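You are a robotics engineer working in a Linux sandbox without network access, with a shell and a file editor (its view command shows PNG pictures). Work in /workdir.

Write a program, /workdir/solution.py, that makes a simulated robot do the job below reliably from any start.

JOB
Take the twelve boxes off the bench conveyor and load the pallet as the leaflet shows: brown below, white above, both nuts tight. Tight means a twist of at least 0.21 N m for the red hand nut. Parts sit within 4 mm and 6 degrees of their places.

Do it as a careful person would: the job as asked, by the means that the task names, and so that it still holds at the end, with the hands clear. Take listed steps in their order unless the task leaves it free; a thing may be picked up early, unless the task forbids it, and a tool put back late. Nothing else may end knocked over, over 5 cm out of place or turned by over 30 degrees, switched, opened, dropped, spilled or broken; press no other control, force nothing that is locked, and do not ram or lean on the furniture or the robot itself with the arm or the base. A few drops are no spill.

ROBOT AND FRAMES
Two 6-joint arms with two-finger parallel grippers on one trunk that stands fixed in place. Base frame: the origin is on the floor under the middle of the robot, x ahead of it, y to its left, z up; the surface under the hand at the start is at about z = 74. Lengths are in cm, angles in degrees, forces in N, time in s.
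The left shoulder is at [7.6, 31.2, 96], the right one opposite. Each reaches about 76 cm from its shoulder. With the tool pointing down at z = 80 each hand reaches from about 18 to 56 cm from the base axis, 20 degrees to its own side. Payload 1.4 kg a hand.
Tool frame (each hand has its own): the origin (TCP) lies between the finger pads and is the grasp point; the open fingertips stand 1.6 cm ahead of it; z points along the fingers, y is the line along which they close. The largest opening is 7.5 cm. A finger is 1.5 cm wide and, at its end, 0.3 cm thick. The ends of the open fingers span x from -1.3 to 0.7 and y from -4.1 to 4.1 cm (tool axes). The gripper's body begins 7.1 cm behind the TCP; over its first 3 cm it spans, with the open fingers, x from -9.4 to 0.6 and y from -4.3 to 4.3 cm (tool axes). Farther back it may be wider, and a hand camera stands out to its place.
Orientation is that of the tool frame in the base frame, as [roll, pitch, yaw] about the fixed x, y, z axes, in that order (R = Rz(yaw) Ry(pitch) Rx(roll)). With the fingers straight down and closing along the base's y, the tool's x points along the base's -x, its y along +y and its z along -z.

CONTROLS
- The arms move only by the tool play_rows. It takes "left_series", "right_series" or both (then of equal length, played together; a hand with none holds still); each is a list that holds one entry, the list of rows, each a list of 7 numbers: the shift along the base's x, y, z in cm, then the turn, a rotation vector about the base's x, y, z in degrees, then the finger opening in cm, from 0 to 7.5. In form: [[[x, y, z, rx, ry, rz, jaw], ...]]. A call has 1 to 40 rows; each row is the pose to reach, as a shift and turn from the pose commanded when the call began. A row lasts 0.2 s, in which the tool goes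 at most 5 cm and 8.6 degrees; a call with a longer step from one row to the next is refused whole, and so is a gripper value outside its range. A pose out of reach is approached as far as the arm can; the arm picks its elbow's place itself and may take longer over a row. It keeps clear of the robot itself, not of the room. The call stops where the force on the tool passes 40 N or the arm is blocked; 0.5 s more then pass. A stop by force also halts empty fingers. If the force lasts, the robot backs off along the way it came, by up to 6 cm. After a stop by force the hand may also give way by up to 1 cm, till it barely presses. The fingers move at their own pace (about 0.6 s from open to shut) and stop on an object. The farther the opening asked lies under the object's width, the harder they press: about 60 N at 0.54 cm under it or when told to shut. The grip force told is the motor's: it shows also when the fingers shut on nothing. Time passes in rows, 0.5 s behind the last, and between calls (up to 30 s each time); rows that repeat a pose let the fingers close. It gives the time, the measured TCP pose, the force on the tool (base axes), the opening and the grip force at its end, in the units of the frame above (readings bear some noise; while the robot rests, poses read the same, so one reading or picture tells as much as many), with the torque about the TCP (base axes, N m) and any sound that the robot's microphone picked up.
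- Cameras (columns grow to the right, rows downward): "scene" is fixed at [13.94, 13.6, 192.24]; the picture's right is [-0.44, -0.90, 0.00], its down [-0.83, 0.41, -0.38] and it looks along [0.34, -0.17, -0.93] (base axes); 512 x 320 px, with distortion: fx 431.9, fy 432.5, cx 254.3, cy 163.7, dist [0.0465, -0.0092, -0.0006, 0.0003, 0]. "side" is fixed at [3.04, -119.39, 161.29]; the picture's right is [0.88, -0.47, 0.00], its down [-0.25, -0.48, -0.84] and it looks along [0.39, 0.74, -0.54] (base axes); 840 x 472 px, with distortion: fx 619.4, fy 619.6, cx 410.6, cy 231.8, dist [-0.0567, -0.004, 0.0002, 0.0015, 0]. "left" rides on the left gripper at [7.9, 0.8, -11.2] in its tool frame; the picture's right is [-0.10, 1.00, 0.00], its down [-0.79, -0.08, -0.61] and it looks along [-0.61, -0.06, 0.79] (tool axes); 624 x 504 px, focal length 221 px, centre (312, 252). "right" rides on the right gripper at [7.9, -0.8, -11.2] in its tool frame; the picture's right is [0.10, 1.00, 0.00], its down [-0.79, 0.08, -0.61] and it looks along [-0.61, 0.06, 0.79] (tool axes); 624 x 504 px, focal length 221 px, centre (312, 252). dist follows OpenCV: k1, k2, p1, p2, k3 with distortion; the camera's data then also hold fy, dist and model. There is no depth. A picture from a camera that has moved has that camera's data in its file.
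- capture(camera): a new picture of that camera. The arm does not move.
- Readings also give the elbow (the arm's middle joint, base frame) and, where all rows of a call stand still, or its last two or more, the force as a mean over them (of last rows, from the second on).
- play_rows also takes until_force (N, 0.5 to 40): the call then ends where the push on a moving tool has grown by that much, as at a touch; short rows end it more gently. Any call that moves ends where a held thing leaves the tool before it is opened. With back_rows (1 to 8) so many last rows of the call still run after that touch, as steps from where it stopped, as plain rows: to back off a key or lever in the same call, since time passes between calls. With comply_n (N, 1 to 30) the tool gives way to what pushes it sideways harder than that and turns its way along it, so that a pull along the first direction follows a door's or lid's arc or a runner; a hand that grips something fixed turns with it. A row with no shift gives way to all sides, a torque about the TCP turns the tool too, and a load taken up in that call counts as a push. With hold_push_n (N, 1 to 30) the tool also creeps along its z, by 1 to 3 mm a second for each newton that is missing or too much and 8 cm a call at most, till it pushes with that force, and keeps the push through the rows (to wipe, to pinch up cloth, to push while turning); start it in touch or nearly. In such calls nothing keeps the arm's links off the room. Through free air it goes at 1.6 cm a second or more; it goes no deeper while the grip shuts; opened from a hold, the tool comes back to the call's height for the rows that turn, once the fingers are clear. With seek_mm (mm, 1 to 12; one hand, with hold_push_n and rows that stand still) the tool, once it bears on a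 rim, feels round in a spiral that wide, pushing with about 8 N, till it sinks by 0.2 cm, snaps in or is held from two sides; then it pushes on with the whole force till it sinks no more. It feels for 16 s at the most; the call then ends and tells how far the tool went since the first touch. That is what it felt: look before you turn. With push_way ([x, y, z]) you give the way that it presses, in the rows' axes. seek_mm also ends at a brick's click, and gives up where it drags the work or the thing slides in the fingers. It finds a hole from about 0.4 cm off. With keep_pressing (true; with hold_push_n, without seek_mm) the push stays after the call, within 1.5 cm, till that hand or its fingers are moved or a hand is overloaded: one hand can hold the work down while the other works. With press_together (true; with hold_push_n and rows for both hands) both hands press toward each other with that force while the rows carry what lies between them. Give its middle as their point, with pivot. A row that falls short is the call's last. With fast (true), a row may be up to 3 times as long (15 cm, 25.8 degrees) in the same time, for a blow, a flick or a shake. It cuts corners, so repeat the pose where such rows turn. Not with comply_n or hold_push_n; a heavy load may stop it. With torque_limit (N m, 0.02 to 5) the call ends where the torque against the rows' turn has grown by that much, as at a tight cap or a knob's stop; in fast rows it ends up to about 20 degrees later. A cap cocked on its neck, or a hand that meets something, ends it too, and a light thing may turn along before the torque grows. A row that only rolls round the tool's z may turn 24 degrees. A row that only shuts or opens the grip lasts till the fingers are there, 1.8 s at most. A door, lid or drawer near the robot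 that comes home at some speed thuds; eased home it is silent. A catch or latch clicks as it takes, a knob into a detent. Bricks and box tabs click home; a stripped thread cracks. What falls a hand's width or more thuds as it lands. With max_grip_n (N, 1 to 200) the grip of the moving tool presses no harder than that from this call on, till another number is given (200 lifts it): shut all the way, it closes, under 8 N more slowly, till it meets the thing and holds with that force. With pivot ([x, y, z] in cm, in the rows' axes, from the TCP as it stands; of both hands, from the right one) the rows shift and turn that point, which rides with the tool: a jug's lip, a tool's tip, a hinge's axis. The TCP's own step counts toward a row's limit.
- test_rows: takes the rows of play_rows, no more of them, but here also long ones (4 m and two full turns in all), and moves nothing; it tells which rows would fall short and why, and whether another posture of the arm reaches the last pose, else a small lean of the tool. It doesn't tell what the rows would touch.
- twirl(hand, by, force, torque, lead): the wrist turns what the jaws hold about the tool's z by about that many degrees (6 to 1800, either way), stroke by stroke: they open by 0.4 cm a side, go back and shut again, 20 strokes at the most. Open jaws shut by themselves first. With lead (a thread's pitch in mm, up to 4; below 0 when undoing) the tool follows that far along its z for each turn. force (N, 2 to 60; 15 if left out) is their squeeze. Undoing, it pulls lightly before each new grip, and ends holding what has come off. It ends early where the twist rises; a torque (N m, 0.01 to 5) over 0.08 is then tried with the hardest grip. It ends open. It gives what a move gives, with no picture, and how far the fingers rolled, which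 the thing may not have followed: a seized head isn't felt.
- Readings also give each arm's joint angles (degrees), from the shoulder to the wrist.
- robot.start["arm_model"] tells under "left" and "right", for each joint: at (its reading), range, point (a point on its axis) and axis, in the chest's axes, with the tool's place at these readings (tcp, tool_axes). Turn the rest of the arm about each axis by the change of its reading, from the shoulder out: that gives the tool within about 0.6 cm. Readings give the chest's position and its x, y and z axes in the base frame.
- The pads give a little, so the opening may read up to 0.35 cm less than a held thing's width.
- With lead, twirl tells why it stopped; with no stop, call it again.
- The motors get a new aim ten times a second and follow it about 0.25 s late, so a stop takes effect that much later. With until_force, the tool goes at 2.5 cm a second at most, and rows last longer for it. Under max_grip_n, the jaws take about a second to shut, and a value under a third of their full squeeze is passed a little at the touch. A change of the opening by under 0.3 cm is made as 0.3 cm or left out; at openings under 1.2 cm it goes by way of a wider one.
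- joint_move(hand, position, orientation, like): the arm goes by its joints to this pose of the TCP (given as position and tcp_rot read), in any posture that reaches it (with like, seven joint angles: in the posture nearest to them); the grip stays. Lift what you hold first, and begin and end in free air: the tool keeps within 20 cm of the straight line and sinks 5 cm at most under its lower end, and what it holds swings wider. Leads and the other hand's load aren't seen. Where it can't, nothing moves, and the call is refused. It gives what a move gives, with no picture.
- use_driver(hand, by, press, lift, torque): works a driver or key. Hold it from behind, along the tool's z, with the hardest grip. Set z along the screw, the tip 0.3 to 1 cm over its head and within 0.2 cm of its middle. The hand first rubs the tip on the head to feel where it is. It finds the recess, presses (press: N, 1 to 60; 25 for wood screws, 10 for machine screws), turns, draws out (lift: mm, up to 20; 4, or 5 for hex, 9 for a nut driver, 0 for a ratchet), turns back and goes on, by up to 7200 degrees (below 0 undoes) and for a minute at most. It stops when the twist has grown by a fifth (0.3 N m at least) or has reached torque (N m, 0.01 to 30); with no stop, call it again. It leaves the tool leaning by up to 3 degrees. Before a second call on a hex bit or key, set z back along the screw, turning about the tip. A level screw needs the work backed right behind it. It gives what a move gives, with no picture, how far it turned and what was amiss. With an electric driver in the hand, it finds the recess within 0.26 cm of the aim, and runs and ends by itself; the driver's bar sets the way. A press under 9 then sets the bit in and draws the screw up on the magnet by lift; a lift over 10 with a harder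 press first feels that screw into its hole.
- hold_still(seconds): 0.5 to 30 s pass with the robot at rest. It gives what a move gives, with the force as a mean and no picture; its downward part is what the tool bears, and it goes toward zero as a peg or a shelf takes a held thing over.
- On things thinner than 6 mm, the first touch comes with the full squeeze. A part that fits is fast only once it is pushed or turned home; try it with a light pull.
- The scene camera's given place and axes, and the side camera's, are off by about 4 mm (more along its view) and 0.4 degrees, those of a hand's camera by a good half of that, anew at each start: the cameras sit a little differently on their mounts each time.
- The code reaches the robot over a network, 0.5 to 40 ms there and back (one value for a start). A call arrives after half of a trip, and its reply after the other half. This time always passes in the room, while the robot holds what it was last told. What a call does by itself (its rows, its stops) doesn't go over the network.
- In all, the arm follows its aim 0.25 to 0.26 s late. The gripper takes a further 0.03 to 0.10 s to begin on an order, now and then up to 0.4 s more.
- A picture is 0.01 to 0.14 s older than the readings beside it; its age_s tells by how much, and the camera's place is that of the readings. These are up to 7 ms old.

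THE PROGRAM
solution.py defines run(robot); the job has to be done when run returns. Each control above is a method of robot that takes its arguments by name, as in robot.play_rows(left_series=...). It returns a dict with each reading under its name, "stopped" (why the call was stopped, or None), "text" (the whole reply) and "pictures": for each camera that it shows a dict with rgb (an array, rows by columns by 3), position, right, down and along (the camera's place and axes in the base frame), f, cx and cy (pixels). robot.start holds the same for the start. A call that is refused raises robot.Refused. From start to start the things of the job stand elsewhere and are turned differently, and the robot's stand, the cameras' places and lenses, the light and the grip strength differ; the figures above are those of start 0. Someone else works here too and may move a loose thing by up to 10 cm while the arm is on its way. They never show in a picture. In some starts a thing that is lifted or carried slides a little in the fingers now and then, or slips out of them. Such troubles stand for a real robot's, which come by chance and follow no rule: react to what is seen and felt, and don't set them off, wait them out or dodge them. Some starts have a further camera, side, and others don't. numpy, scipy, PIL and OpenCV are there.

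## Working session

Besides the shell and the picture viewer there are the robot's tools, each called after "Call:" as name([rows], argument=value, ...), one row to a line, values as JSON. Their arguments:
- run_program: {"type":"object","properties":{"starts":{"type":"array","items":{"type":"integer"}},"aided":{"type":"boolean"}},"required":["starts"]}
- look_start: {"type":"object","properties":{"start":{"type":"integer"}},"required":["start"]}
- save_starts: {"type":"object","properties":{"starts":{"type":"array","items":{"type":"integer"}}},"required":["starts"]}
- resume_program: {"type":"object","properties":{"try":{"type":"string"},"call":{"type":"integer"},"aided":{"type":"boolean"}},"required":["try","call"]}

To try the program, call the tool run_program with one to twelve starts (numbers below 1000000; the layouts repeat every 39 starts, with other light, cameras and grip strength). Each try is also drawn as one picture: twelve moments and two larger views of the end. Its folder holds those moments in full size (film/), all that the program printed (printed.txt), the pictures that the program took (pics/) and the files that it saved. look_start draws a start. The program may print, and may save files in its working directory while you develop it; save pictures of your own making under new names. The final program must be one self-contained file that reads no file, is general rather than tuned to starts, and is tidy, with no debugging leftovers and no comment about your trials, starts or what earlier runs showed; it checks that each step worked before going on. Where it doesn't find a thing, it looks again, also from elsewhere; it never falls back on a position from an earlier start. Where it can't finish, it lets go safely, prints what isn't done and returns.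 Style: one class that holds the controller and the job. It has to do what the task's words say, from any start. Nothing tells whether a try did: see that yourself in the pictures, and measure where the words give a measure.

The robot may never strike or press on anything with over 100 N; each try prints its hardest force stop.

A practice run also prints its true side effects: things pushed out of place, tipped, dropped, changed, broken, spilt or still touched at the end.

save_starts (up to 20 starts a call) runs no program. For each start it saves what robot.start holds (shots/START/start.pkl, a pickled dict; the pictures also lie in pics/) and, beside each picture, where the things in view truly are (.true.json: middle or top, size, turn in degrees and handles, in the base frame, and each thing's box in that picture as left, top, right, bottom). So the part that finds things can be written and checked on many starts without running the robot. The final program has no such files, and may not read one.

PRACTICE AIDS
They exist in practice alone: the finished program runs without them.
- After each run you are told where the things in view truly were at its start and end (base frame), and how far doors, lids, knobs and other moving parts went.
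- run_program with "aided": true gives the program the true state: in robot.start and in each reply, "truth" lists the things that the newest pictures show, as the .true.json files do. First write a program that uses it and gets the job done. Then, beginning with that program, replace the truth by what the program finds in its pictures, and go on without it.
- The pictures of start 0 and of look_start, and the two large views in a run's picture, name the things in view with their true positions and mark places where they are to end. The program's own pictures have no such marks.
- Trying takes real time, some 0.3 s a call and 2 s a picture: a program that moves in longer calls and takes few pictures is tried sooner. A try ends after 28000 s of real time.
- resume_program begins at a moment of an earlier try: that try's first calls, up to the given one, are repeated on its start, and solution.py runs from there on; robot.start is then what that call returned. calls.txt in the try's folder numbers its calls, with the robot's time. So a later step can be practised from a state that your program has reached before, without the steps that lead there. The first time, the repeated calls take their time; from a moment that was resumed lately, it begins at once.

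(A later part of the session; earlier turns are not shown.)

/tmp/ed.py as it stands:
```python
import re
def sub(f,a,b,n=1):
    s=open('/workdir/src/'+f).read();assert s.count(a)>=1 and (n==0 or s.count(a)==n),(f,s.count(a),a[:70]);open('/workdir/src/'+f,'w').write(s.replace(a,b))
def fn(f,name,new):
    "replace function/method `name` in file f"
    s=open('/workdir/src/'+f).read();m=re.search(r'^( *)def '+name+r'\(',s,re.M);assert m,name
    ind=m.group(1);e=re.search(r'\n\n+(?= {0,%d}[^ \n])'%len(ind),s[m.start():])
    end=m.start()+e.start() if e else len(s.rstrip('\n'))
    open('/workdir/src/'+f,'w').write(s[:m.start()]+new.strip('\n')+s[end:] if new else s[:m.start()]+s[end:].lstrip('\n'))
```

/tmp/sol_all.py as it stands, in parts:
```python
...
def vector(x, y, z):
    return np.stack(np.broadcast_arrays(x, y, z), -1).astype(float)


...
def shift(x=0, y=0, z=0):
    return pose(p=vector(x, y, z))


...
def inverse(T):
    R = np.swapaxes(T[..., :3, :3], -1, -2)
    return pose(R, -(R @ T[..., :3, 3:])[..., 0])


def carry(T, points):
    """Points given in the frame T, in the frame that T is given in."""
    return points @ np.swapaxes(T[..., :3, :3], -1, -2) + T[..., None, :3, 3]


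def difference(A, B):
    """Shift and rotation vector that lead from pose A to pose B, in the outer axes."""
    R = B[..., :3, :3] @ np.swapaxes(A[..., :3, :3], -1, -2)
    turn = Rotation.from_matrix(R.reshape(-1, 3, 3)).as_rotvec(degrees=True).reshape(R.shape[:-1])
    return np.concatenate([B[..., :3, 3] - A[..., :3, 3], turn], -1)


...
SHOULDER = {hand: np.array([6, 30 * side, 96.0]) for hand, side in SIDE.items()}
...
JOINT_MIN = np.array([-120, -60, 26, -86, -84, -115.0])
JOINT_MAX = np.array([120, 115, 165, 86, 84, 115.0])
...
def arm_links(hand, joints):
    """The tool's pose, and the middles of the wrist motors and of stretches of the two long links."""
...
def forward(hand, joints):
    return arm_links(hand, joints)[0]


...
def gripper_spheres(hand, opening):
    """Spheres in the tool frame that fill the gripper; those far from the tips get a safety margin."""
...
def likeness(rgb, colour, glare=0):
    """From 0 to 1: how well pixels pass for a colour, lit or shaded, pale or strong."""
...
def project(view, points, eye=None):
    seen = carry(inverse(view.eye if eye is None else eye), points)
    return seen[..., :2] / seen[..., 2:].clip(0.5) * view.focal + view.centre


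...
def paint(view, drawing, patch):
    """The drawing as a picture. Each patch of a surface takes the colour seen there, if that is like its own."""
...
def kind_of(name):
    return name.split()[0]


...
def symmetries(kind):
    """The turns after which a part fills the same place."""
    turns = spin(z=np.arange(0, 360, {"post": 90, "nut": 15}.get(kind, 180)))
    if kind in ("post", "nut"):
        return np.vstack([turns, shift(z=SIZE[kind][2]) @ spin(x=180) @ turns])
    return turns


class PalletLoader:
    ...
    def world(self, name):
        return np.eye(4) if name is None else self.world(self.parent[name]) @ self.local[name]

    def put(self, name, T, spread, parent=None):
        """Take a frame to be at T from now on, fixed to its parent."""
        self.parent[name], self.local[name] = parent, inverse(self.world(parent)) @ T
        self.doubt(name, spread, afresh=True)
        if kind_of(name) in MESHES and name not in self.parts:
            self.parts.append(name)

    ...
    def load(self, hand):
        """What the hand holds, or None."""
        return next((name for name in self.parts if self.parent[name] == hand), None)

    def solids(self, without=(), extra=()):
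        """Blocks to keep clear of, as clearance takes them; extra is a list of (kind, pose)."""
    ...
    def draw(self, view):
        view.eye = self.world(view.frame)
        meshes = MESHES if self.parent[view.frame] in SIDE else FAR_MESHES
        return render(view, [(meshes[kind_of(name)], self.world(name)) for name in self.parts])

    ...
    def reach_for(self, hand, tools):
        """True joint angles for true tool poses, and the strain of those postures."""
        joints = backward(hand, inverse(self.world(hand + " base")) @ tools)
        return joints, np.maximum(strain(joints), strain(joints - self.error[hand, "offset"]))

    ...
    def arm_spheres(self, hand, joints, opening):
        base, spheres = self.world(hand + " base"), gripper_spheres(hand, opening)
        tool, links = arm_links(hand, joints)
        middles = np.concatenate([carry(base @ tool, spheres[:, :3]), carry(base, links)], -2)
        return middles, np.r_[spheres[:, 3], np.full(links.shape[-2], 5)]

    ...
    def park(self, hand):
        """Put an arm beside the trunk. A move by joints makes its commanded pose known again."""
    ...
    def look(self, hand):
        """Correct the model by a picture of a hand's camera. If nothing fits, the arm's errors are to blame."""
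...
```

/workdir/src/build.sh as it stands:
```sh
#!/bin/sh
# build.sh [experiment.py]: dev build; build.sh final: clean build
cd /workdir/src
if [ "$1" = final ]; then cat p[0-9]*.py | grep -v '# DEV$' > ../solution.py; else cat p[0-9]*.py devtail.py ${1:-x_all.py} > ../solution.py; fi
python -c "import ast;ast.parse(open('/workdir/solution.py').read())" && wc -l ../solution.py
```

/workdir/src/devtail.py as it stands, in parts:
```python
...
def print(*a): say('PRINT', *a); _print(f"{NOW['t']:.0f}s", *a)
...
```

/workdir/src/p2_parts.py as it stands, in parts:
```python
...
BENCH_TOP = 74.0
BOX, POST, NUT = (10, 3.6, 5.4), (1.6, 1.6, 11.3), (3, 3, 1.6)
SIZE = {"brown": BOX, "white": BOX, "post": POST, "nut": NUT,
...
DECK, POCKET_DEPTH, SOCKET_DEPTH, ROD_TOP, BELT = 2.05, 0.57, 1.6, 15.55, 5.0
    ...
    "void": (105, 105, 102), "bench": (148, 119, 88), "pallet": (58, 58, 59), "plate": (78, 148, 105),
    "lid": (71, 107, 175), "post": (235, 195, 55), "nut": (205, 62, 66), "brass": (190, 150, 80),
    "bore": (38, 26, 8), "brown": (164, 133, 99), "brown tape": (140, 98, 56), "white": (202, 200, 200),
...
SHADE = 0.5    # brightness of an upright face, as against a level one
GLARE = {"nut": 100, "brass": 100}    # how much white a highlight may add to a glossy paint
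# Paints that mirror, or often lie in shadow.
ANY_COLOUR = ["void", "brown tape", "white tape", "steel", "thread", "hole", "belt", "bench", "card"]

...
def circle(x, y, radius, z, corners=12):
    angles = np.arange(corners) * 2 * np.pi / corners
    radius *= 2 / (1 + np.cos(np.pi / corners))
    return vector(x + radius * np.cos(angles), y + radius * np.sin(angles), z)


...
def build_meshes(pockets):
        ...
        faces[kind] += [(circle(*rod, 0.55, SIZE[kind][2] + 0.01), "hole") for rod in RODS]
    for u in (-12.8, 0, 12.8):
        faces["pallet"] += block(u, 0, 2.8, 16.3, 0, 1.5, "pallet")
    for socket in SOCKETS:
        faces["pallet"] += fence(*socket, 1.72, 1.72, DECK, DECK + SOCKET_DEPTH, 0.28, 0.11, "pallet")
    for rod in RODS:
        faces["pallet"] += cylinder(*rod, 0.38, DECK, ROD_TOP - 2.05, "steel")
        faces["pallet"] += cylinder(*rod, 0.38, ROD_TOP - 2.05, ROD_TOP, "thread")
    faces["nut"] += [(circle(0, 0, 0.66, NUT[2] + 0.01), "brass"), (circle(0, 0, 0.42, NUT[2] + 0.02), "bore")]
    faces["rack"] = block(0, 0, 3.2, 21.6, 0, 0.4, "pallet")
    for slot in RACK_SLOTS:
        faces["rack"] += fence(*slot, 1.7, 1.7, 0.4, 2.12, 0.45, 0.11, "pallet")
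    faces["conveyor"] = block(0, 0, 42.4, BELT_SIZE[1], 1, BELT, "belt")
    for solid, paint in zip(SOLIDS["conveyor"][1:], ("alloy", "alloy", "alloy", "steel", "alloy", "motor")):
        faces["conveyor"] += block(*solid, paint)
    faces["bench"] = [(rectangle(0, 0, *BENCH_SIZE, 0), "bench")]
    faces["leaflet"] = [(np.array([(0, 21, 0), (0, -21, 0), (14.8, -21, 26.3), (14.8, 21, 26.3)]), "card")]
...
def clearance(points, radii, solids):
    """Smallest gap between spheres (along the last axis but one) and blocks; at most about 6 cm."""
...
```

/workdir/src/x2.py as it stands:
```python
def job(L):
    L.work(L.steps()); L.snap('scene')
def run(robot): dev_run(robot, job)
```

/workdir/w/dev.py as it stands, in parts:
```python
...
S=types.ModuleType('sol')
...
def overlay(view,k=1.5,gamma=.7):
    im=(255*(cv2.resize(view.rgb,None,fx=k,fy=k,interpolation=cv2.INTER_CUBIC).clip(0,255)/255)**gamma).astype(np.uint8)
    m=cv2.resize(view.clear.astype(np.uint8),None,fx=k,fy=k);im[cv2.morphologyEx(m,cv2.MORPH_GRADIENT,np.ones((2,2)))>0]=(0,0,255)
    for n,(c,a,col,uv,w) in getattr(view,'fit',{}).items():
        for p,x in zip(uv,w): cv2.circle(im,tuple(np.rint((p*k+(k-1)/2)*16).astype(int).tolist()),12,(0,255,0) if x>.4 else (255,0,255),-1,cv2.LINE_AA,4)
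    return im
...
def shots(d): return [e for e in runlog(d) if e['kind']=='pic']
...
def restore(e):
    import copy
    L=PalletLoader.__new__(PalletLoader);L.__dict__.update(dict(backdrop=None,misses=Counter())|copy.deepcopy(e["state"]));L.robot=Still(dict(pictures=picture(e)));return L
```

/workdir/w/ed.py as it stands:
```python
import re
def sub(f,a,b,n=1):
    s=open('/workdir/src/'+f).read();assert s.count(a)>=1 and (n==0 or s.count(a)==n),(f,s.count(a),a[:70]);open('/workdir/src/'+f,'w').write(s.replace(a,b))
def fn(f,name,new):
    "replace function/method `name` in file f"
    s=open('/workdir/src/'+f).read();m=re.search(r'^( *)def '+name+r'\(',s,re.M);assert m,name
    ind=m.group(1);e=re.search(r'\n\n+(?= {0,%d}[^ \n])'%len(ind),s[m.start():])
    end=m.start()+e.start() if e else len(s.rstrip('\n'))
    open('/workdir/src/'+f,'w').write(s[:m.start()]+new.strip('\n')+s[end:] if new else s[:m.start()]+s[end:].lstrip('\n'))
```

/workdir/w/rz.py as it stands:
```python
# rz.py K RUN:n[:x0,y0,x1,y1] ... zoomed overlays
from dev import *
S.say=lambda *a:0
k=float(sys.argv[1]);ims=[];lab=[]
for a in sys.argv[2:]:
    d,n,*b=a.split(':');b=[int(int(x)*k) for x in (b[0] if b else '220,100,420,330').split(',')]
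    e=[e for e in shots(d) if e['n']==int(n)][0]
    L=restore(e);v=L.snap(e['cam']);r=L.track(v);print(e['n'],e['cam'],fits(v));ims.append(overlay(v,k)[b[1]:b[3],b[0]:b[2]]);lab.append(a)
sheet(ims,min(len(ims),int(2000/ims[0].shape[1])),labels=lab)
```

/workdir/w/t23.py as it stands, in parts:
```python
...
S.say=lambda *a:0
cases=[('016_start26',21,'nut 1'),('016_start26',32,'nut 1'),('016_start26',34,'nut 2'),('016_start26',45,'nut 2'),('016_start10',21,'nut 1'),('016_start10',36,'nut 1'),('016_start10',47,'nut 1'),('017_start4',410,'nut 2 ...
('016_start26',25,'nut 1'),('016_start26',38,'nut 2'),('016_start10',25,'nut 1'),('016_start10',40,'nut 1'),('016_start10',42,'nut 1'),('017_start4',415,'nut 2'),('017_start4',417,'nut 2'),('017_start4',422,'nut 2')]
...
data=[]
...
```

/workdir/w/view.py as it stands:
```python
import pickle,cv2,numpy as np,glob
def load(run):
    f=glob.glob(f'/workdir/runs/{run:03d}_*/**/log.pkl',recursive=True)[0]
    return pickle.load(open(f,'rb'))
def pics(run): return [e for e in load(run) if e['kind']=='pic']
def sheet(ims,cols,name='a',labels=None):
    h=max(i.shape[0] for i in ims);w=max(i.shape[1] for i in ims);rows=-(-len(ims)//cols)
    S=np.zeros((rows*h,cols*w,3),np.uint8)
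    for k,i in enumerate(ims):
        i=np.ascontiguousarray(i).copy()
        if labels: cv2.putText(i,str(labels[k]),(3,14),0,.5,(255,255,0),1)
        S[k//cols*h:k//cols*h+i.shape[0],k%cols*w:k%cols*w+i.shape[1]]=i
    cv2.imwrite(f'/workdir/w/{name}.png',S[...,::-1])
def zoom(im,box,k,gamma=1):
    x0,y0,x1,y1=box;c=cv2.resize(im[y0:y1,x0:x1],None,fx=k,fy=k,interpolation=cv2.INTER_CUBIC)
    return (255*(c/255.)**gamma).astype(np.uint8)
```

```bash
cd /workdir/w; cat >> t23.py <<'E'
ims=[]
for L,v,name,mem in data[5:]:
    d=L.draw(v);paint(v,d,20);k=np.flatnonzero(d.owner==L.parts.index(name));ids=d.ids[::2,::2]
    if len(sys.argv)>2: print([(d.paints[j],v.rgb[(ids==j)&v.clear].mean(0).round().astype(int).tolist(),round(float(d.likeness[j]),1)) for j in k if ((ids==j)&v.clear).any()])
    c=(project(v,L.world(name)[None,:3,3]+(0,0,.8))[0]*3.5).astype(int);ims.append(overlay(v,3.5)[c[1]-150:c[1]+150,c[0]-150:c[0]+150])
sheet(ims,6)
E
python t23.py "[(1.55,1.52,1.65,.66,.45,0,(240,70,72))]" 1
```

```text
(1.55, 1.52, 1.65, 0.66, 0.45, 0, (240, 70, 72)) fit 0.64 0.4 0.18 col 0.46 dz [ 0.2  0.1  0.  -0.1 -0.   0.2  0.  -0.2  0.1] [ 0.3  0.1 -0.  -0.1 -0.   0.   0.  -0. ]
[('nut', [161, 40, 47], 1.0), ('knurl', [112, 45, 36], 0.8), ('brass', [118, 82, 46], 0.8), ('bore', [55, 40, 19], 0.9)]
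[('nut', [146, 37, 43], 0.9), ('knurl', [108, 39, 38], 1.0), ('brass', [117, 81, 46], 0.8), ('bore', [30, 21, 9], 0.9)]
[('nut', [146, 32, 37], 0.9), ('knurl', [105, 31, 26], 0.9), ('brass', [90, 59, 27], 0.2), ('bore', [52, 35, 11], 0.9)]
[('nut', [159, 31, 45], 0.8), ('knurl', [103, 32, 60], 0.2), ('brass', [91, 62, 32], 0.2), ('bore', [34, 27, 14], 0.8)]
[('nut', [164, 52, 57], 1.0), ('brass', [166, 126, 69], 1.0), ('bore', [116, 85, 54], 0.0)]
[('nut', [147, 49, 52], 1.0), ('knurl', [172, 72, 61], 0.9), ('brass', [156, 120, 65], 1.0), ('bore', [123, 91, 55], 0.0)]
[('nut', [115, 20, 27], 0.4), ('knurl', [112, 43, 34], 0.8), ('brass', [62, 37, 15], 0.0), ('bore', [72, 49, 18], 0.8)]
[('nut', [129, 31, 36], 0.7), ('knurl', [121, 49, 37], 0.7), ('brass', [94, 65, 32], 0.3), ('bore', [73, 50, 22], 0.7)]
[('nut', [121, 23, 30], 0.5), ('knurl', [99, 39, 30], 0.8), ('brass', [75, 49, 24], 0.0), ('bore', [32, 20, 6], 0.9)]
[('nut', [115, 26, 29], 0.5), ('knurl', [140, 33, 33], 1.0), ('brass', [56, 29, 11], 0.0), ('bore', [71, 52, 20], 0.7)]
[('nut', [129, 26, 37], 0.6), ('knurl', [137, 34, 60], 0.4), ('brass', [87, 60, 34], 0.4), ('bore', [28, 26, 14], 0.3)]
[('nut', [125, 25, 37], 0.6), ('knurl', [131, 32, 61], 0.3), ('brass', [86, 59, 34], 0.4), ('bore', [24, 24, 14], 0.1)]
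```

View /workdir/w/a.png

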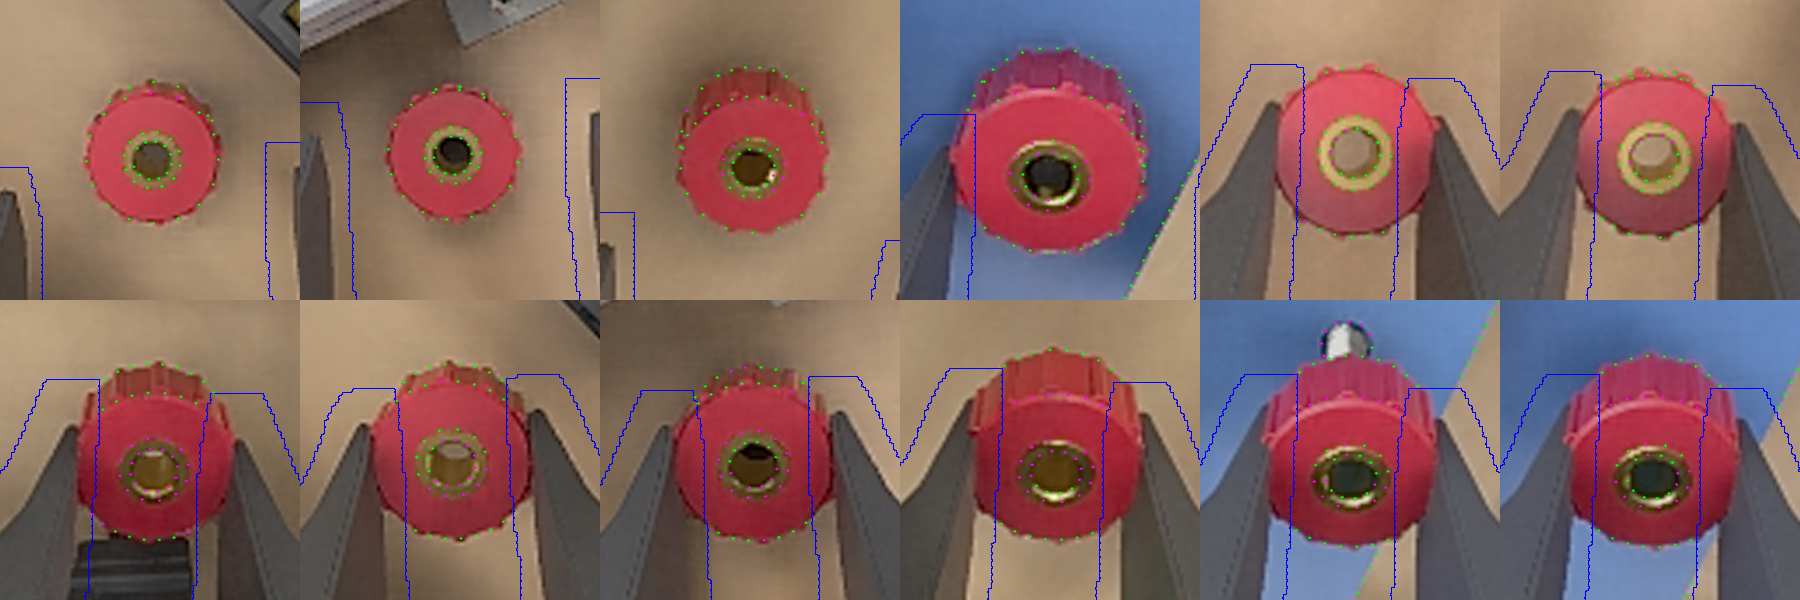

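```bash
cd /workdir/w; python - <<'E'
from ed import *
sub('p2_parts.py','"nut": (205, 62, 66)','"nut": (175, 48, 53)')
sub('p2_parts.py','GLARE = {"nut": 100, "brass": 100}','GLARE = {"nut": 100}')
sub('p2_parts.py','"thread", "hole", "belt"','"thread", "brass", "bore", "hole", "belt"')
E
python t23.py "[(1.55,1.52,1.65,.66,.45,0,(240,70,72)),(1.55,1.52,1.65,.66,.45,0,(175,48,53)),(1.54,1.54,1.6,.66,.45,0,(175,48,53)),(1.53,1.53,1.65,.66,.45,0,(175,48,53)),(1.53,1.53,1.65,.63,.45,0,(175,48,53)),(1.53,1.53,1.65,.66,0,0,(175,48,53)),(1.53,1.53,1.65,.68,.43,0,(175,48,53))]"
```

```text
(1.55, 1.52, 1.65, 0.66, 0.45, 0, (240, 70, 72)) fit 0.65 0.52 0.43 col 0.68 dz [ 0.2  0.1 -0.  -0.1  0.1  0.2  0.  -0.1  0.1] [ 0.3  0.1 -0.2 -0.   0.1  0.   0.1  0. ]
(1.55, 1.52, 1.65, 0.66, 0.45, 0, (175, 48, 53)) fit 0.66 0.52 0.43 col 0.68 dz [ 0.2  0.1  0.  -0.1  0.1  0.2  0.  -0.1  0.1] [ 0.3  0.1 -0.2 -0.   0.1  0.   0.1  0. ]
(1.54, 1.54, 1.6, 0.66, 0.45, 0, (175, 48, 53)) fit 0.66 0.51 0.42 col 0.69 dz [ 0.1  0.1 -0.1 -0.1  0.   0.1 -0.  -0.1  0.2] [ 0.3  0.  -0.2 -0.   0.2  0.1  0.1  0.1]
(1.53, 1.53, 1.65, 0.66, 0.45, 0, (175, 48, 53)) fit 0.65 0.51 0.43 col 0.69 dz [ 0.1  0.1 -0.  -0.1  0.1  0.1 -0.  -0.1  0.2] [ 0.3  0.1 -0.2 -0.   0.1  0.   0.1  0. ]
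(1.53, 1.53, 1.65, 0.63, 0.45, 0, (175, 48, 53)) fit 0.65 0.49 0.42 col 0.7 dz [ 0.1  0.1  0.  -0.1  0.1  0.2  0.1 -0.1  0.2] [ 0.4  0.2 -0.2  0.   0.2  0.   0.1  0. ]
(1.53, 1.53, 1.65, 0.66, 0, 0, (175, 48, 53)) fit 0.51 0.55 0.38 col 0.68 dz [ 0.2  0.1  0.1 -0.1  0.   0.1  0.  -0.1  0.2] [ 0.2 -0.  -0.2 -0.   0.2  0.1  0.1  0.1]
(1.53, 1.53, 1.65, 0.68, 0.43, 0, (175, 48, 53)) fit 0.65 0.52 0.4 col 0.68 dz [ 0.1  0.1 -0.  -0.1  0.   0.1 -0.  -0.2  0.1] [ 0.2 -0.  -0.3 -0.1  0.1  0.   0.1  0. ]
```

```bash
cd /workdir/w; python - <<'E'
from ed import *
sub('p2_parts.py','(3, 3, 1.6)','(3.08, 3.08, 1.65)')
sub('p2_parts.py','circle(0, 0, 0.42,','circle(0, 0, 0.45,')
from dev import *
S.say=lambda *a:0
e=[e for e in shots('016_start10') if e['n']==337][0];L=restore(e);hand='left';name='post 1'
seat=Record(parent='pallet',local=shift(-12.94,6.61,DECK),entry=1.6)
for k in range(2):
    tools=L.world('pallet')@seat.local@symmetries('post')[:4]@inverse(L.local[name])
    j,eff=L.reach_for(hand,np.stack([tools,shift(z=3.1)@tools]));print(j[:,1],eff)
    m,r=L.arm_spheres(hand,j[0,1],3.7)
    for n in L.parts:
        sol=L.solids(L.parts,[(kind_of(n),L.world(n))])[2:];g=np.array([clearance(m[i:i+1],r[i],sol) for i in range(len(m))])
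        if g.min()<1 and n!=name: print(n,g.min(),m[g.argmin()],g.argmin(),len(m))
    L.look(hand)
E
./lg 016_start59 600 170 | sed -n '/670 #/,$p' | grep -v 'closed\|settled\|wiggled' | awk '/down/{d++} !/down|hover|look/||d<0{print} /down/&&d%3==0{print}' | head -48
```

```text
[[-24.92  65.43  39.38  49.19 -41.62  52.56]
 [-24.91  66.81  29.63  57.58 -41.63  52.57]] [[ inf 0.48 0.15  inf]
 [ inf 1.67 0.16  inf]]
white box 5 0.9821196746826172 [52.6  -3.52 85.88] 0 115
[[-25.69  68.64  32.64  53.85 -39.78  52.45]
 [-25.67    nan    nan    nan -39.79  52.47]] [[ inf 0.97 0.16  inf]
 [ inf  inf 0.18  inf]]
white box 5 0.6505819511413574 [52.58 -3.85 85.68] 0 115
670 #363 PRINT Trouble: post 4 does not go in
692 #376 MOVE right post 4 [34.76 7.54] -> pallet [12.94 6.61] cost 2.37 grip [. -.11 10.39] [. .14 -.99] pitch .0 open 3.8
701 #379 at grip [.03 .21 .03 -.06 -.07 .09]
704 #382 REFIT post 4 .36 [.01 -.01 -. -.53 -.14 .1]
704 #382 lifted 1.52 in hand [-.02 -.02 .01 .45 .72 -.34] trim [-.13 -.51 .35 -.07 .11 -.07]
704 #382 place 1.86 [. . . -. -. -90.] 3.72
713 #387 home [.01 .1 .01 .18 -.3 .15]
717 #391 sits True [-.08 -.03 -.03 . .48 .15]
717 #391 MOVE right post 2 [25.57 -2.67] -> pallet [-12.94 6.61] cost 1.4 grip [. . 10.4] [. . -1.] pitch .0 open 3.8
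723 #394 at grip [.02 .21 .11 -.13 . -.14]
726 #397 REFIT post 2 .4 [-.33 -.09 .98 -1.2 3.77 1.5]
726 #397 lifted 1.52 in hand [.23 -.15 -1.02 1.32 3.42 -1.63] trim [-.04 -.09 .02 -.02 -.1 .01]
726 #397 place 2.09 [. . . . . 180.] 3.72
750 #414 down [.24 .32 2.26 .5 -.75 .3]
779 #441 down [-.04 -.04 2.07 -.18 -.24 .03]
807 #465 down [-.21 .02 1.8 .2 .25 -.06]
830 #484 down [-.19 .06 1.79 .15 .36 .]
842 #492 PRINT Trouble: post 2 does not go in
864 #506 round post 2 4 [.32 .3 .29] .37 [. . 1. 26.11 -20.17 74.07]
864 #506 round post 2 3 [.81 .8 .79] .77 [1. -.03 .01 27. -24.05 74.71]
864 #506 search scene camera post 2 .77 [1. -.03 .01 27. -24.05 74.71]
870 #508 MOVE right post 2 [27.14 -24.] -> pallet [-12.94 6.61] cost 10.3 grip [-1.3 . 5.32] [.91 . .41] pitch .0 open 3.8
874 #511 ROBOT ["right hand out of reach, approached as far as the arm can: row 2 (row 2: the arm would meet the robot's body; short by .9 cm and .0 degrees)"]
874 #511 at grip [.06 -.01 3.22 .04 -.09 .06]
876 #512 ROBOT ["right hand out of reach, approached as far as the arm can: row 3 (row 3: the arm would meet the robot's body; short by .9 cm and .0 degrees)"]
876 #512 PRINT Trouble: something is in the way of the right fingers
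882 #516 MOVE right post 2 [27.06 -23.98] -> pallet [-12.94 6.61] cost 10.28 grip [-1.3 . 5.32] [.91 . .41] pitch .0 open 3.8
888 #519 ROBOT ["right hand out of reach, approached as far as the arm can: row 2 (row 2: the arm would meet the robot's body; short by .9 cm and .0 degrees)"]
888 #519 at grip [.07 -.01 3.25 -.02 -.05 -.22]
889 #520 ROBOT ["right hand out of reach, approached as far as the arm can: row 3 (row 3: the arm would meet the robot's body; short by .9 cm and .0 degrees)"]
889 #520 PRINT Trouble: something is in the way of the right fingers
895 #524 MOVE right post 2 [27.07 -23.99] -> pallet [-12.94 6.61] cost 10.11 grip [-1.3 . 5.32] [.91 . .41] pitch .0 open 3.8
901 #527 ROBOT ["right hand out of reach, approached as far as the arm can: row 2 (row 2: the arm would meet the robot's body; short by 1.0 cm and .0 degrees)"]
901 #527 at grip [-.04 -.09 3.33 .02 .12 .11]
902 #528 ROBOT ["right hand out of reach, approached as far as the arm can: row 3 (row 3: the arm would meet the robot's body; short by .9 cm and .0 degrees)"]
902 #528 PRINT Trouble: something is in the way of the right fingers
908 #532 MOVE right post 2 [27.09 -23.97] -> pallet [-12.94 6.61] cost 10.03 grip [-1.3 . 5.32] [.91 . .41] pitch .0 open 3.8
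914 #535 ROBOT ["right hand out of reach, approached as far as the arm can: row 1 (row 1: the arm would meet the robot's body; short by .4 cm and .0 degrees)"]
914 #535 at grip [-.08 .07 3.34 -.17 .01 .03]
915 #536 ROBOT ["right hand out of reach, approached as far as the arm can: row 3 (row 3: the arm would meet the robot's body; short by .6 cm and .0 degrees)"]
915 #536 PRINT Trouble: something is in the way of the right fingers
921 #540 MOVE right post 2 [27.1 -23.95] -> pallet [-12.94 6.61] cost 9.92 grip [-1.3 . 5.32] [.91 . .41] pitch .0 open 3.8
926 #543 ROBOT ["right hand out of reach, approached as far as the arm can: row 1 (row 1: the arm would meet the robot's body; short by .4 cm and .0 degrees)"]
926 #543 at grip [-.23 .06 3.4 .05 .27 -.12]
928 #544 ROBOT ["right hand out of reach, approached as far as the arm can: row 3 (row 3: the arm would meet the robot's body; short by .7 cm and .0 degrees)"]
928 #544 PRINT Trouble: something is in the way of the right fingers
934 #548 MOVE right post 2 [27.12 -23.94] -> pallet [-12.94 6.61] cost 9.83 grip [-1.3 . 5.32] [.91 . .41] pitch .0 open 3.8
940 #551 ROBOT ["right hand out of reach, approached as far as the arm can: row 2 (row 2: the arm would meet the robot's body; short by 1.0 cm and .0 degrees)"]
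```

```bash
cd /workdir/w; python rz.py 3.3 016_start59:{263,280,295,382,397}:262,120,362,290 016_start10:{406,408,422}:262,120,362,290 016_start4:{360,375}:262,120,362,290  016_start59:{297,399}:262,120,362,290 | grep -o '^[0-9]*\|post[^ ]*' | tr '\n' ' '
```

```text
263 post4:66/.70/.85 post3:59/.70/.87 post2:44/.67/.92 post1:14/.48/.89 280 post2:56/.70/.95 post4:53/.64/.93 post3:32/.50/.66 295 post4:38/.41/.75 post2:13/.61/.97 post1:8/.66/.98 382 post2:44/.72/.89 post4:44/.40/.76 post1:38/.70/.89 397 post2:32/.49/.74 406 post4:90/.71/.92 post3:82/.74/.86 post2:42/.41/.86 post1:21/.65/.96 408 post2:51/.38/.84 422 post4:43/.74/.98 post1:30/.63/.98 post3:26/.44/.78 360 post3:28/.51/.80 post1:7/.50/.99 post2:6/.50/.98 375 post2:23/.62/.83 297 post2:104/.71/.77 post1:53/.71/.99 post4:19/.11/.83 399 post3:41/.71/.94 post2:20/.10/.75 
```

View /workdir/w/a.png

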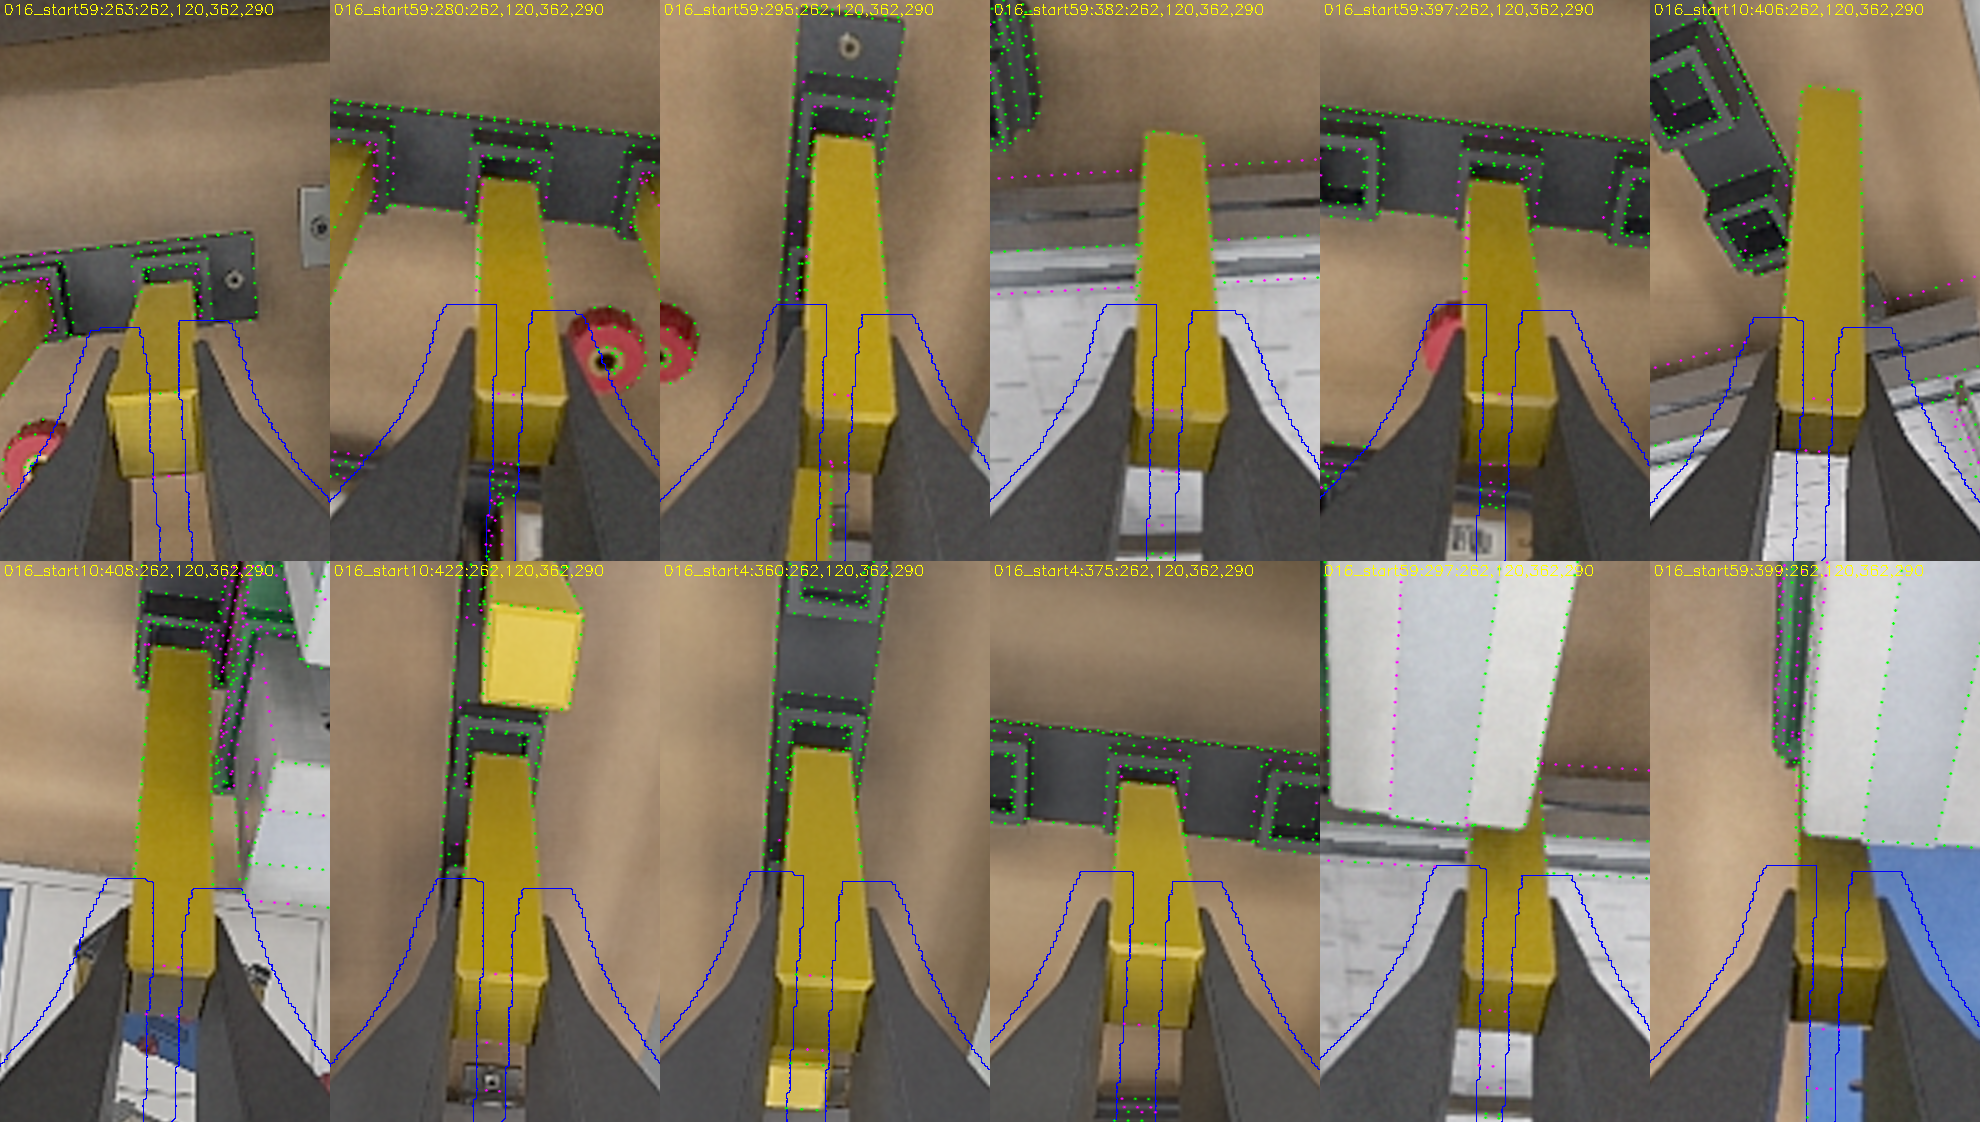

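```bash
cd /workdir/src; cat > x4.py <<'E'
def job(L):
    hand = 'right'; rnd = np.random.default_rng(1); out = []
    L.put("bench", shift(50, 0, 90), 0.1); L.park('left')
    q = rnd.uniform(JOINT_MIN, JOINT_MAX, (200000, 6)); T = forward(hand, q)
    ok = (T[:, 2, 3] > 75) & (T[:, 2, 3] < 92) & (T[:, 0, 3] > 17) & (T[:, 2, 2] < -.5) & (q[:, 2] > 115) & (np.abs(q[:, 0]) < 85)
    q, T = q[ok][:3000], T[ok][:3000]
    g = clearance(*L.arm_spheres(hand, q, 5), L.solids(L.parts)); k = np.flatnonzero((g > -1.5) & ((g < 5) | (q[:, 2] > 140)))[:450]
    for i in k:
        r = L.robot.r.test_rows(right_series=[[difference(L.command[hand], T[i]).tolist() + [5]]])
        out.append((q[i], g[i], r['text']))
    _pk.dump(out, open('tests.pkl', 'wb'))
E
./build.sh x4.py
```

```text
1735 ../solution.py
```

Call:
run_program(starts=[4], aided=true)

```text
start 4: the program ran to its end; ended at 681 s after 349 calls; force stops 0; side effects: none; picture: runs/020_start4/film.png
truly, at the start (base frame, cm): transit pallet middle [45.4, -15.4, 81.8], turned -85.0 degrees; brown coupon box middle [23.1, 23.7, 81.7], turned -92.0 degrees; white coupon box middle [29.3, 22.9, 81.7], turned -93.0 degrees; white coupon box middle [35.1, 23.1, 81.7], turned -89.0 degrees; brown coupon box middle [41.9, 23.0, 81.7], turned -97.0 degrees; white coupon box middle [47.9, 23.1, 81.7], turned -89.0 degrees; brown coupon box middle [54.3, 22.8, 81.7], turned -91.0 degrees; white coupon box middle [22.6, 11.7, 81.7], turned -88.0 degrees; brown coupon box middle [28.7, 11.2, 81.7], turned -89.0 degrees; brown coupon box middle [35.0, 10.8, 81.7], turned -93.0 degrees; white coupon box middle [42.2, 10.8, 81.7], turned -97.0 degrees; brown coupon box middle [47.9, 11.2,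 81.7], turned -90.0 degrees; white coupon box middle [53.4, 11.2, 81.7], turned -93.0 degrees; layer plate middle [28.0, -50.1, 75.8], turned -87.0 degrees; corner post middle [24.0, -2.7, 80.2], turned -90.0 degrees; corner post middle [24.0, -7.9, 80.2], turned -90.0 degrees
truly, at the end (base frame, cm): transit pallet middle [45.4, -15.4, 81.8], turned -85.0 degrees; brown coupon box middle [39.3, -9.9, 78.9], turned -85.0 degrees; white coupon box middle [39.4, -9.8, 84.7], turned -85.0 degrees; white coupon box middle [51.3, -21.0, 84.7], turned -86.0 degrees; brown coupon box middle [40.4, -22.0, 78.9], turned -84.0 degrees; white coupon box middle [44.8, -9.3, 84.7], turned -86.0 degrees; brown coupon box middle [45.0, -9.3, 78.9], turned -85.0 degrees; white coupon box middle [40.3, -21.9, 84.7], turned -86.0 degrees; brown coupon box middle [51.5, -21.0, 78.9], turned -85.0 degrees; brown coupon box middle [50.4, -8.8, 78.9], turned -86.0 degrees; white coupon box middle [50.5, -8.8, 84.7], turned -85.0 degrees; brown coupon box middle [46.1, -21.6, 78.9], turned -85.0 degrees; white coupon box middle [46.0, -21.6, 84.7], turned -85.0 degrees; layer plate middle [45.3, -15.4, 83.4], turned -85.0 degrees; corner post middle [50.9, -1.9, 81.9], turned -85.0 degrees; corner post middle [39.9, -28.8, 81.9], turned -175.0 degrees
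```

```bash
cd /workdir/w; python - <<'E'
from dev import *
import re
o=pickle.load(open('../runs/020_start4/tests.pkl','rb'))
print(len(o),Counter(re.sub(r'-?[\d.]+','#',t)[:150] for q,g,t in o).most_common(12))
E
```

```text
Traceback (most recent call last):
  File "<stdin>", line 3, in <module>
FileNotFoundError: [Errno 2] No such file or directory: '../runs/020_start4/tests.pkl'
```

```bash
cd /workdir/src; echo 'def run(robot): dev_run(robot, job)' >> devtail.py; sed -i '$d' x2.py; ./build.sh x4.py
```

```text
1736 ../solution.py
```

Call:
run_program(starts=[4], aided=true)

```text
start 4: the program ran to its end; ended at 16 s after 452 calls; force stops 0; side effects: none; picture: runs/021_start4/film.png
truly, at the start (base frame, cm): transit pallet middle [45.4, -15.4, 81.8], turned -85.0 degrees; brown coupon box middle [23.1, 23.7, 81.7], turned -92.0 degrees; white coupon box middle [29.3, 22.9, 81.7], turned -93.0 degrees; white coupon box middle [35.1, 23.1, 81.7], turned -89.0 degrees; brown coupon box middle [41.9, 23.0, 81.7], turned -97.0 degrees; white coupon box middle [47.9, 23.1, 81.7], turned -89.0 degrees; brown coupon box middle [54.3, 22.8, 81.7], turned -91.0 degrees; white coupon box middle [22.6, 11.7, 81.7], turned -88.0 degrees; brown coupon box middle [28.7, 11.2, 81.7], turned -89.0 degrees; brown coupon box middle [35.0, 10.8, 81.7], turned -93.0 degrees; white coupon box middle [42.2, 10.8, 81.7], turned -97.0 degrees; brown coupon box middle [47.9, 11.2, 81.7], turned -90.0 degrees; white coupon box middle [53.4, 11.2, 81.7], turned -93.0 degrees; layer plate middle [28.0, -50.1, 75.8], turned -87.0 degrees; corner post middle [24.0, -2.7, 80.2], turned -90.0 degrees; corner post middle [24.0, -7.9, 80.2], turned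 -90.0 degrees
truly, at the end (base frame, cm): transit pallet middle [45.4, -15.4, 81.8], turned -85.0 degrees; brown coupon box middle [23.1, 23.7, 81.7], turned -92.0 degrees; white coupon box middle [29.3, 22.9, 81.7], turned -93.0 degrees; white coupon box middle [35.1, 23.1, 81.7], turned -89.0 degrees; brown coupon box middle [41.9, 23.0, 81.7], turned -97.0 degrees; white coupon box middle [47.9, 23.1, 81.7], turned -89.0 degrees; brown coupon box middle [54.3, 22.8, 81.7], turned -91.0 degrees; white coupon box middle [22.6, 11.7, 81.7], turned -88.0 degrees; brown coupon box middle [28.7, 11.2, 81.7], turned -89.0 degrees; brown coupon box middle [35.0, 10.8, 81.7], turned -93.0 degrees; white coupon box middle [42.2, 10.8, 81.7], turned -97.0 degrees; brown coupon box middle [47.9, 11.2, 81.7], turned -90.0 degrees; white coupon box middle [53.4, 11.2, 81.7], turned -93.0 degrees; layer plate middle [28.0, -50.1, 75.8], turned -87.0 degrees; corner post middle [24.0, -2.7, 80.2], turned -90.0 degrees; corner post middle [24.0, -7.9, 80.2], turned -90.0 degrees
wall 86 cpu 2
```

```bash
cd /workdir/w; python - <<'E'
from dev import *
import re
o=pickle.load(open('../runs/021_start4/tests.pkl','rb'))
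print(len(o),Counter(re.sub(r'-?[\d.]+','#',t)[:110] for q,g,t in o).most_common(12))
E
```

```text
450 [('every row is in reach', 344), ("right hand would fall short: row # (row #: the arm would meet the robot's body; short by # cm and # degrees; n", 94), ("right hand would fall short: row # (row #: the arm would meet the robot's body; short by # cm and # degrees; a", 7), ('right hand would fall short: row # (row #: joint # at its end (# is at the shoulder); short by # cm and # degr', 5)]
```

```bash
cd /workdir/w; cat > t24.py <<'E'
from dev import *
o=pickle.load(open('../runs/021_start4/tests.pkl','rb'))
q=np.array([x[0] for x in o]);g=np.array([x[1] for x in o]);bad=np.array(['meet' in x[2] for x in o])
for lo,hi in zip((-1.5,-.5,0,.5,1,2,3,5),(-.5,0,.5,1,2,3,5,11)):
    print(lo,hi,[f"{bad[k].sum()}/{k.sum()}" for a,b in ((115,130),(130,140),(140,145),(145,150),(150,155),(155,160),(160,166)) for k in [(g>=lo)&(g<hi)&(q[:,2]>=a)&(q[:,2]<b)]])
tool,links=arm_links('right',q);sp=gripper_spheres('right',5)
m=np.concatenate([carry(tool,sp[:,:3]),links[:,:1]],1);r=np.r_[sp[:,3],5]
# distance to the shoulder and upper arm
out=vector(np.cos(np.radians(q[:,0])),np.sin(np.radians(q[:,0])),0);sh=SHOULDER['right']+2*out
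for nm,p in (('shoulder',sh),('below',SHOULDER['right']+0*sh-(0,0,5)),('upper.25',sh+.25*(links[:,6]-sh)),('upper.5',sh+.5*(links[:,6]-sh))):
    d=(norm(m-p[:,None],axis=2)-r).min(1);k=g>1
    print(nm,np.sort(d[bad&k]).round(1)[-25:],np.sort(d[~bad]).round(1)[:10])
k=np.flatnonzero(bad&(g>1));print(np.c_[q[k],g[k],tool[k,:3,3]].round(0)[:25])
E
python t24.py
```

```text
-1.5 -0.5 ['2/4', '3/6', '2/2', '3/6', '5/5', '5/9', '3/4']
-0.5 0 ['0/3', '1/1', '0/1', '0/1', '3/4', '2/2', '6/6']
0 0.5 ['0/1', '3/4', '0/0', '1/2', '3/6', '4/6', '2/4']
0.5 1 ['0/3', '1/4', '0/3', '4/7', '0/2', '3/5', '4/6']
1 2 ['2/10', '5/12', '2/2', '2/3', '4/8', '2/4', '3/6']
2 3 ['1/9', '0/10', '1/2', '0/4', '2/7', '3/8', '2/9']
3 5 ['0/18', '4/27', '1/12', '2/11', '1/11', '0/11', '3/12']
5 11 ['0/0', '0/0', '0/36', '1/45', '0/28', '0/26', '0/12']
shoulder [ 9.6  9.9  9.9 10.  10.2 10.4 10.8 10.8 11.1 11.3 11.5 12.1 13.  13.  13.1 13.5 13.5 14.5 14.9 14.9 15.1 16.8 17.  17.7 20.3] [4.3 4.6 4.6 5.  5.2 5.2 5.7 5.9 6.  6.2]
below [11.  11.1 11.1 11.3 11.5 11.6 11.7 11.9 12.  12.  12.2 12.2 12.5 12.9 12.9 13.1 13.2 13.6 14.8 16.3 16.6 17.1 17.2 18.5 20.6] [5.9 6.  6.5 6.7 6.9 7.  7.6 7.9 8.1 8.3]
upper.25 [10.8 11.3 11.5 11.5 11.9 11.9 12.  12.  12.4 13.1 13.1 13.4 14.1 14.2 14.3 14.5 14.5 15.3 15.3 15.6 16.3 16.7 16.8 17.2 19.2] [4.4 5.8 5.8 6.7 6.8 6.8 7.  8.  8.1 8.1]
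upper.5 [13.5 14.  14.7 15.3 15.5 15.5 15.7 15.7 15.8 15.9 15.9 16.  16.2 16.3 16.7 17.1 17.4 17.5 17.6 18.  18.2 18.2 18.7 18.7 19.7] [ 7.1  7.9  8.4  9.9 10.1 10.2 10.3 10.3 10.7 11. ]
[[ -35.   33.  138.   56.   31.   48.    1.   20.  -26.   84.]
 [  13.   30.  140.   53.  -32.  -83.    2.   21.  -39.   82.]
 [ -27.   41.  133.   56.   22.   74.    1.   21.  -26.   79.]
 [  37.   10.  164.  -33.  -14.   -5.    1.   29.  -18.   77.]
 [   9.   -4.  157.   22.   43.   55.    3.   20.  -14.   86.]
 [  31.   12.  150.   13.   18.   97.    2.   21.  -10.   79.]
 [ -27.  -32.  144.   69.   23.  -82.    1.   17.  -33.   90.]
 [  -3.  -57.  154.   62.   -6. -100.    3.   20.  -37.   92.]
 [ -28.   -8.  145.   49.    4.  -64.    2.   18.  -40.   84.]
 [  21.   31.  134.   56.   -4.  -71.    1.   18.  -31.   79.]
 [  31.    9.  152.   10.   30. -106.    2.   25.  -13.   77.]
 [ -19.   -4.  141.   58.  -17.  100.    2.   20.  -36.   85.]
 [ -31.    6.  148.   33.  -19.   75.    2.   20.  -40.   79.]
 [ -75.   18.  140.   36.   37.   91.    3.   24.  -47.   83.]
 [   4.   13.  163.   -1.   48.   69.    2.   20.  -14.   82.]
 [ -67.   11.  140.   30.   -2.   74.    5.   18.  -49.   79.]
 [ -31.  -20.  149.   62.   18.  114.    2.   22.  -29.   88.]
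 [  31.   27.  131.   40.   42.   81.    2.   18.   -6.   83.]
 [   6.   30.  126.   69.    9.   51.    1.   17.  -23.   84.]
 [ -45.  -10.  160.   24.   28.   55.    2.   24.  -33.   83.]
 [   0.    1.  165.    7.   -9.   83.    3.   23.  -28.   76.]
 [ -14.   33.  125.   75.   22.   12.    2.   18.  -26.   88.]
 [  15.   -5.  157.   14.   54.   53.    3.   19.  -11.   89.]
 [  17.    0.  158.   23.  -24.  -45.    3.   21.  -36.   81.]
 [ -36.   36.  153.   15.   44.   94.    1.   26.  -26.   77.]]
```

```bash
cd /workdir/w; cat > t25.py <<'E'
from dev import *
o=pickle.load(open('../runs/021_start4/tests.pkl','rb'))
q=np.array([x[0] for x in o]);bad=np.array(['meet' in x[2] for x in o])
tool,links=arm_links('right',q);sp=gripper_spheres('right',5)
m=np.concatenate([carry(tool,sp[:,:3]),links],1);r=np.r_[sp[:,3],[5]*9]
res=[]
for a,lo,hi in product(np.arange(25,36,1),(65,70,75,80),np.arange(86,101,1.5)):
    sol=[(np.eye(3),-np.c_[[0,0,(lo+hi)/2]],np.c_[[a/2,41,(hi-lo)/2]])];g=clearance(m,r,sol)
    res.append(((bad&(g>0)).sum()*4+(~bad&(g<0)).sum(),(bad&(g>0)).sum(),(~bad&(g<0)).sum(),a,lo,hi))
for x in sorted(res)[:8]: print(np.array(x))
# which spheres are nearest in the blocked cases
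sol=[(np.eye(3),-np.c_[[0,0,82.25]],np.c_[[13.5,41,7.25]])]
G=np.stack([clearance(m[:,i:i+1],r[i],sol) for i in range(len(r))],1)
grp=np.r_[np.where(sp[:,2]>-3.5,0,np.where(sp[:,2]>-8,1,np.where(sp[:,2]==-12,3,2))),4,[5]*8]
for j,nm in enumerate(['tips','body','motor','camera','wrist','links']):
    g=G[:,grp==j].min(1);k=G.min(1)==g;print(nm,'ok min',np.sort(g[~bad])[:6].round(1),'bad max',np.sort(g[bad&k])[-8:].round(1))
E
python t25.py
```

```text
[124.    9.   88.   34.   65.   90.5]
[124.    9.   88.   34.   70.   90.5]
[124.    9.   88.   34.   75.   90.5]
[124.    9.   88.   34.   80.   90.5]
[130.   14.   74.   33.   65.   90.5]
[130.   14.   74.   33.   70.   90.5]
[130.   14.   74.   33.   75.   90.5]
[130.   14.   74.   33.   80.   90.5]
tips ok min [0.8 1.  1.1 1.2 1.6 1.8] bad max [0.8 1.  1.3 1.4 1.7 1.7 3.  3.2]
body ok min [-1.1 -0.2  0.1  0.4  0.6  1. ] bad max [2.6 2.8 3.1 3.1 3.6 3.7 4.7 4.8]
motor ok min [0.4 0.8 1.1 1.1 1.1 1.4] bad max [-1.  -0.3  0.8  1.8  2. ]
camera ok min [-1.3 -1.3 -0.6 -0.5 -0.4 -0.1] bad max [1.3 1.3 2.1 2.4 2.6 3.2 3.3 3.6]
wrist ok min [3.4 3.8 4.  4.6 5.  5. ] bad max [5.]
links ok min [1.7 1.7 2.4 3.1 3.5 3.7] bad max [-0.3  0.2  5. ]
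```

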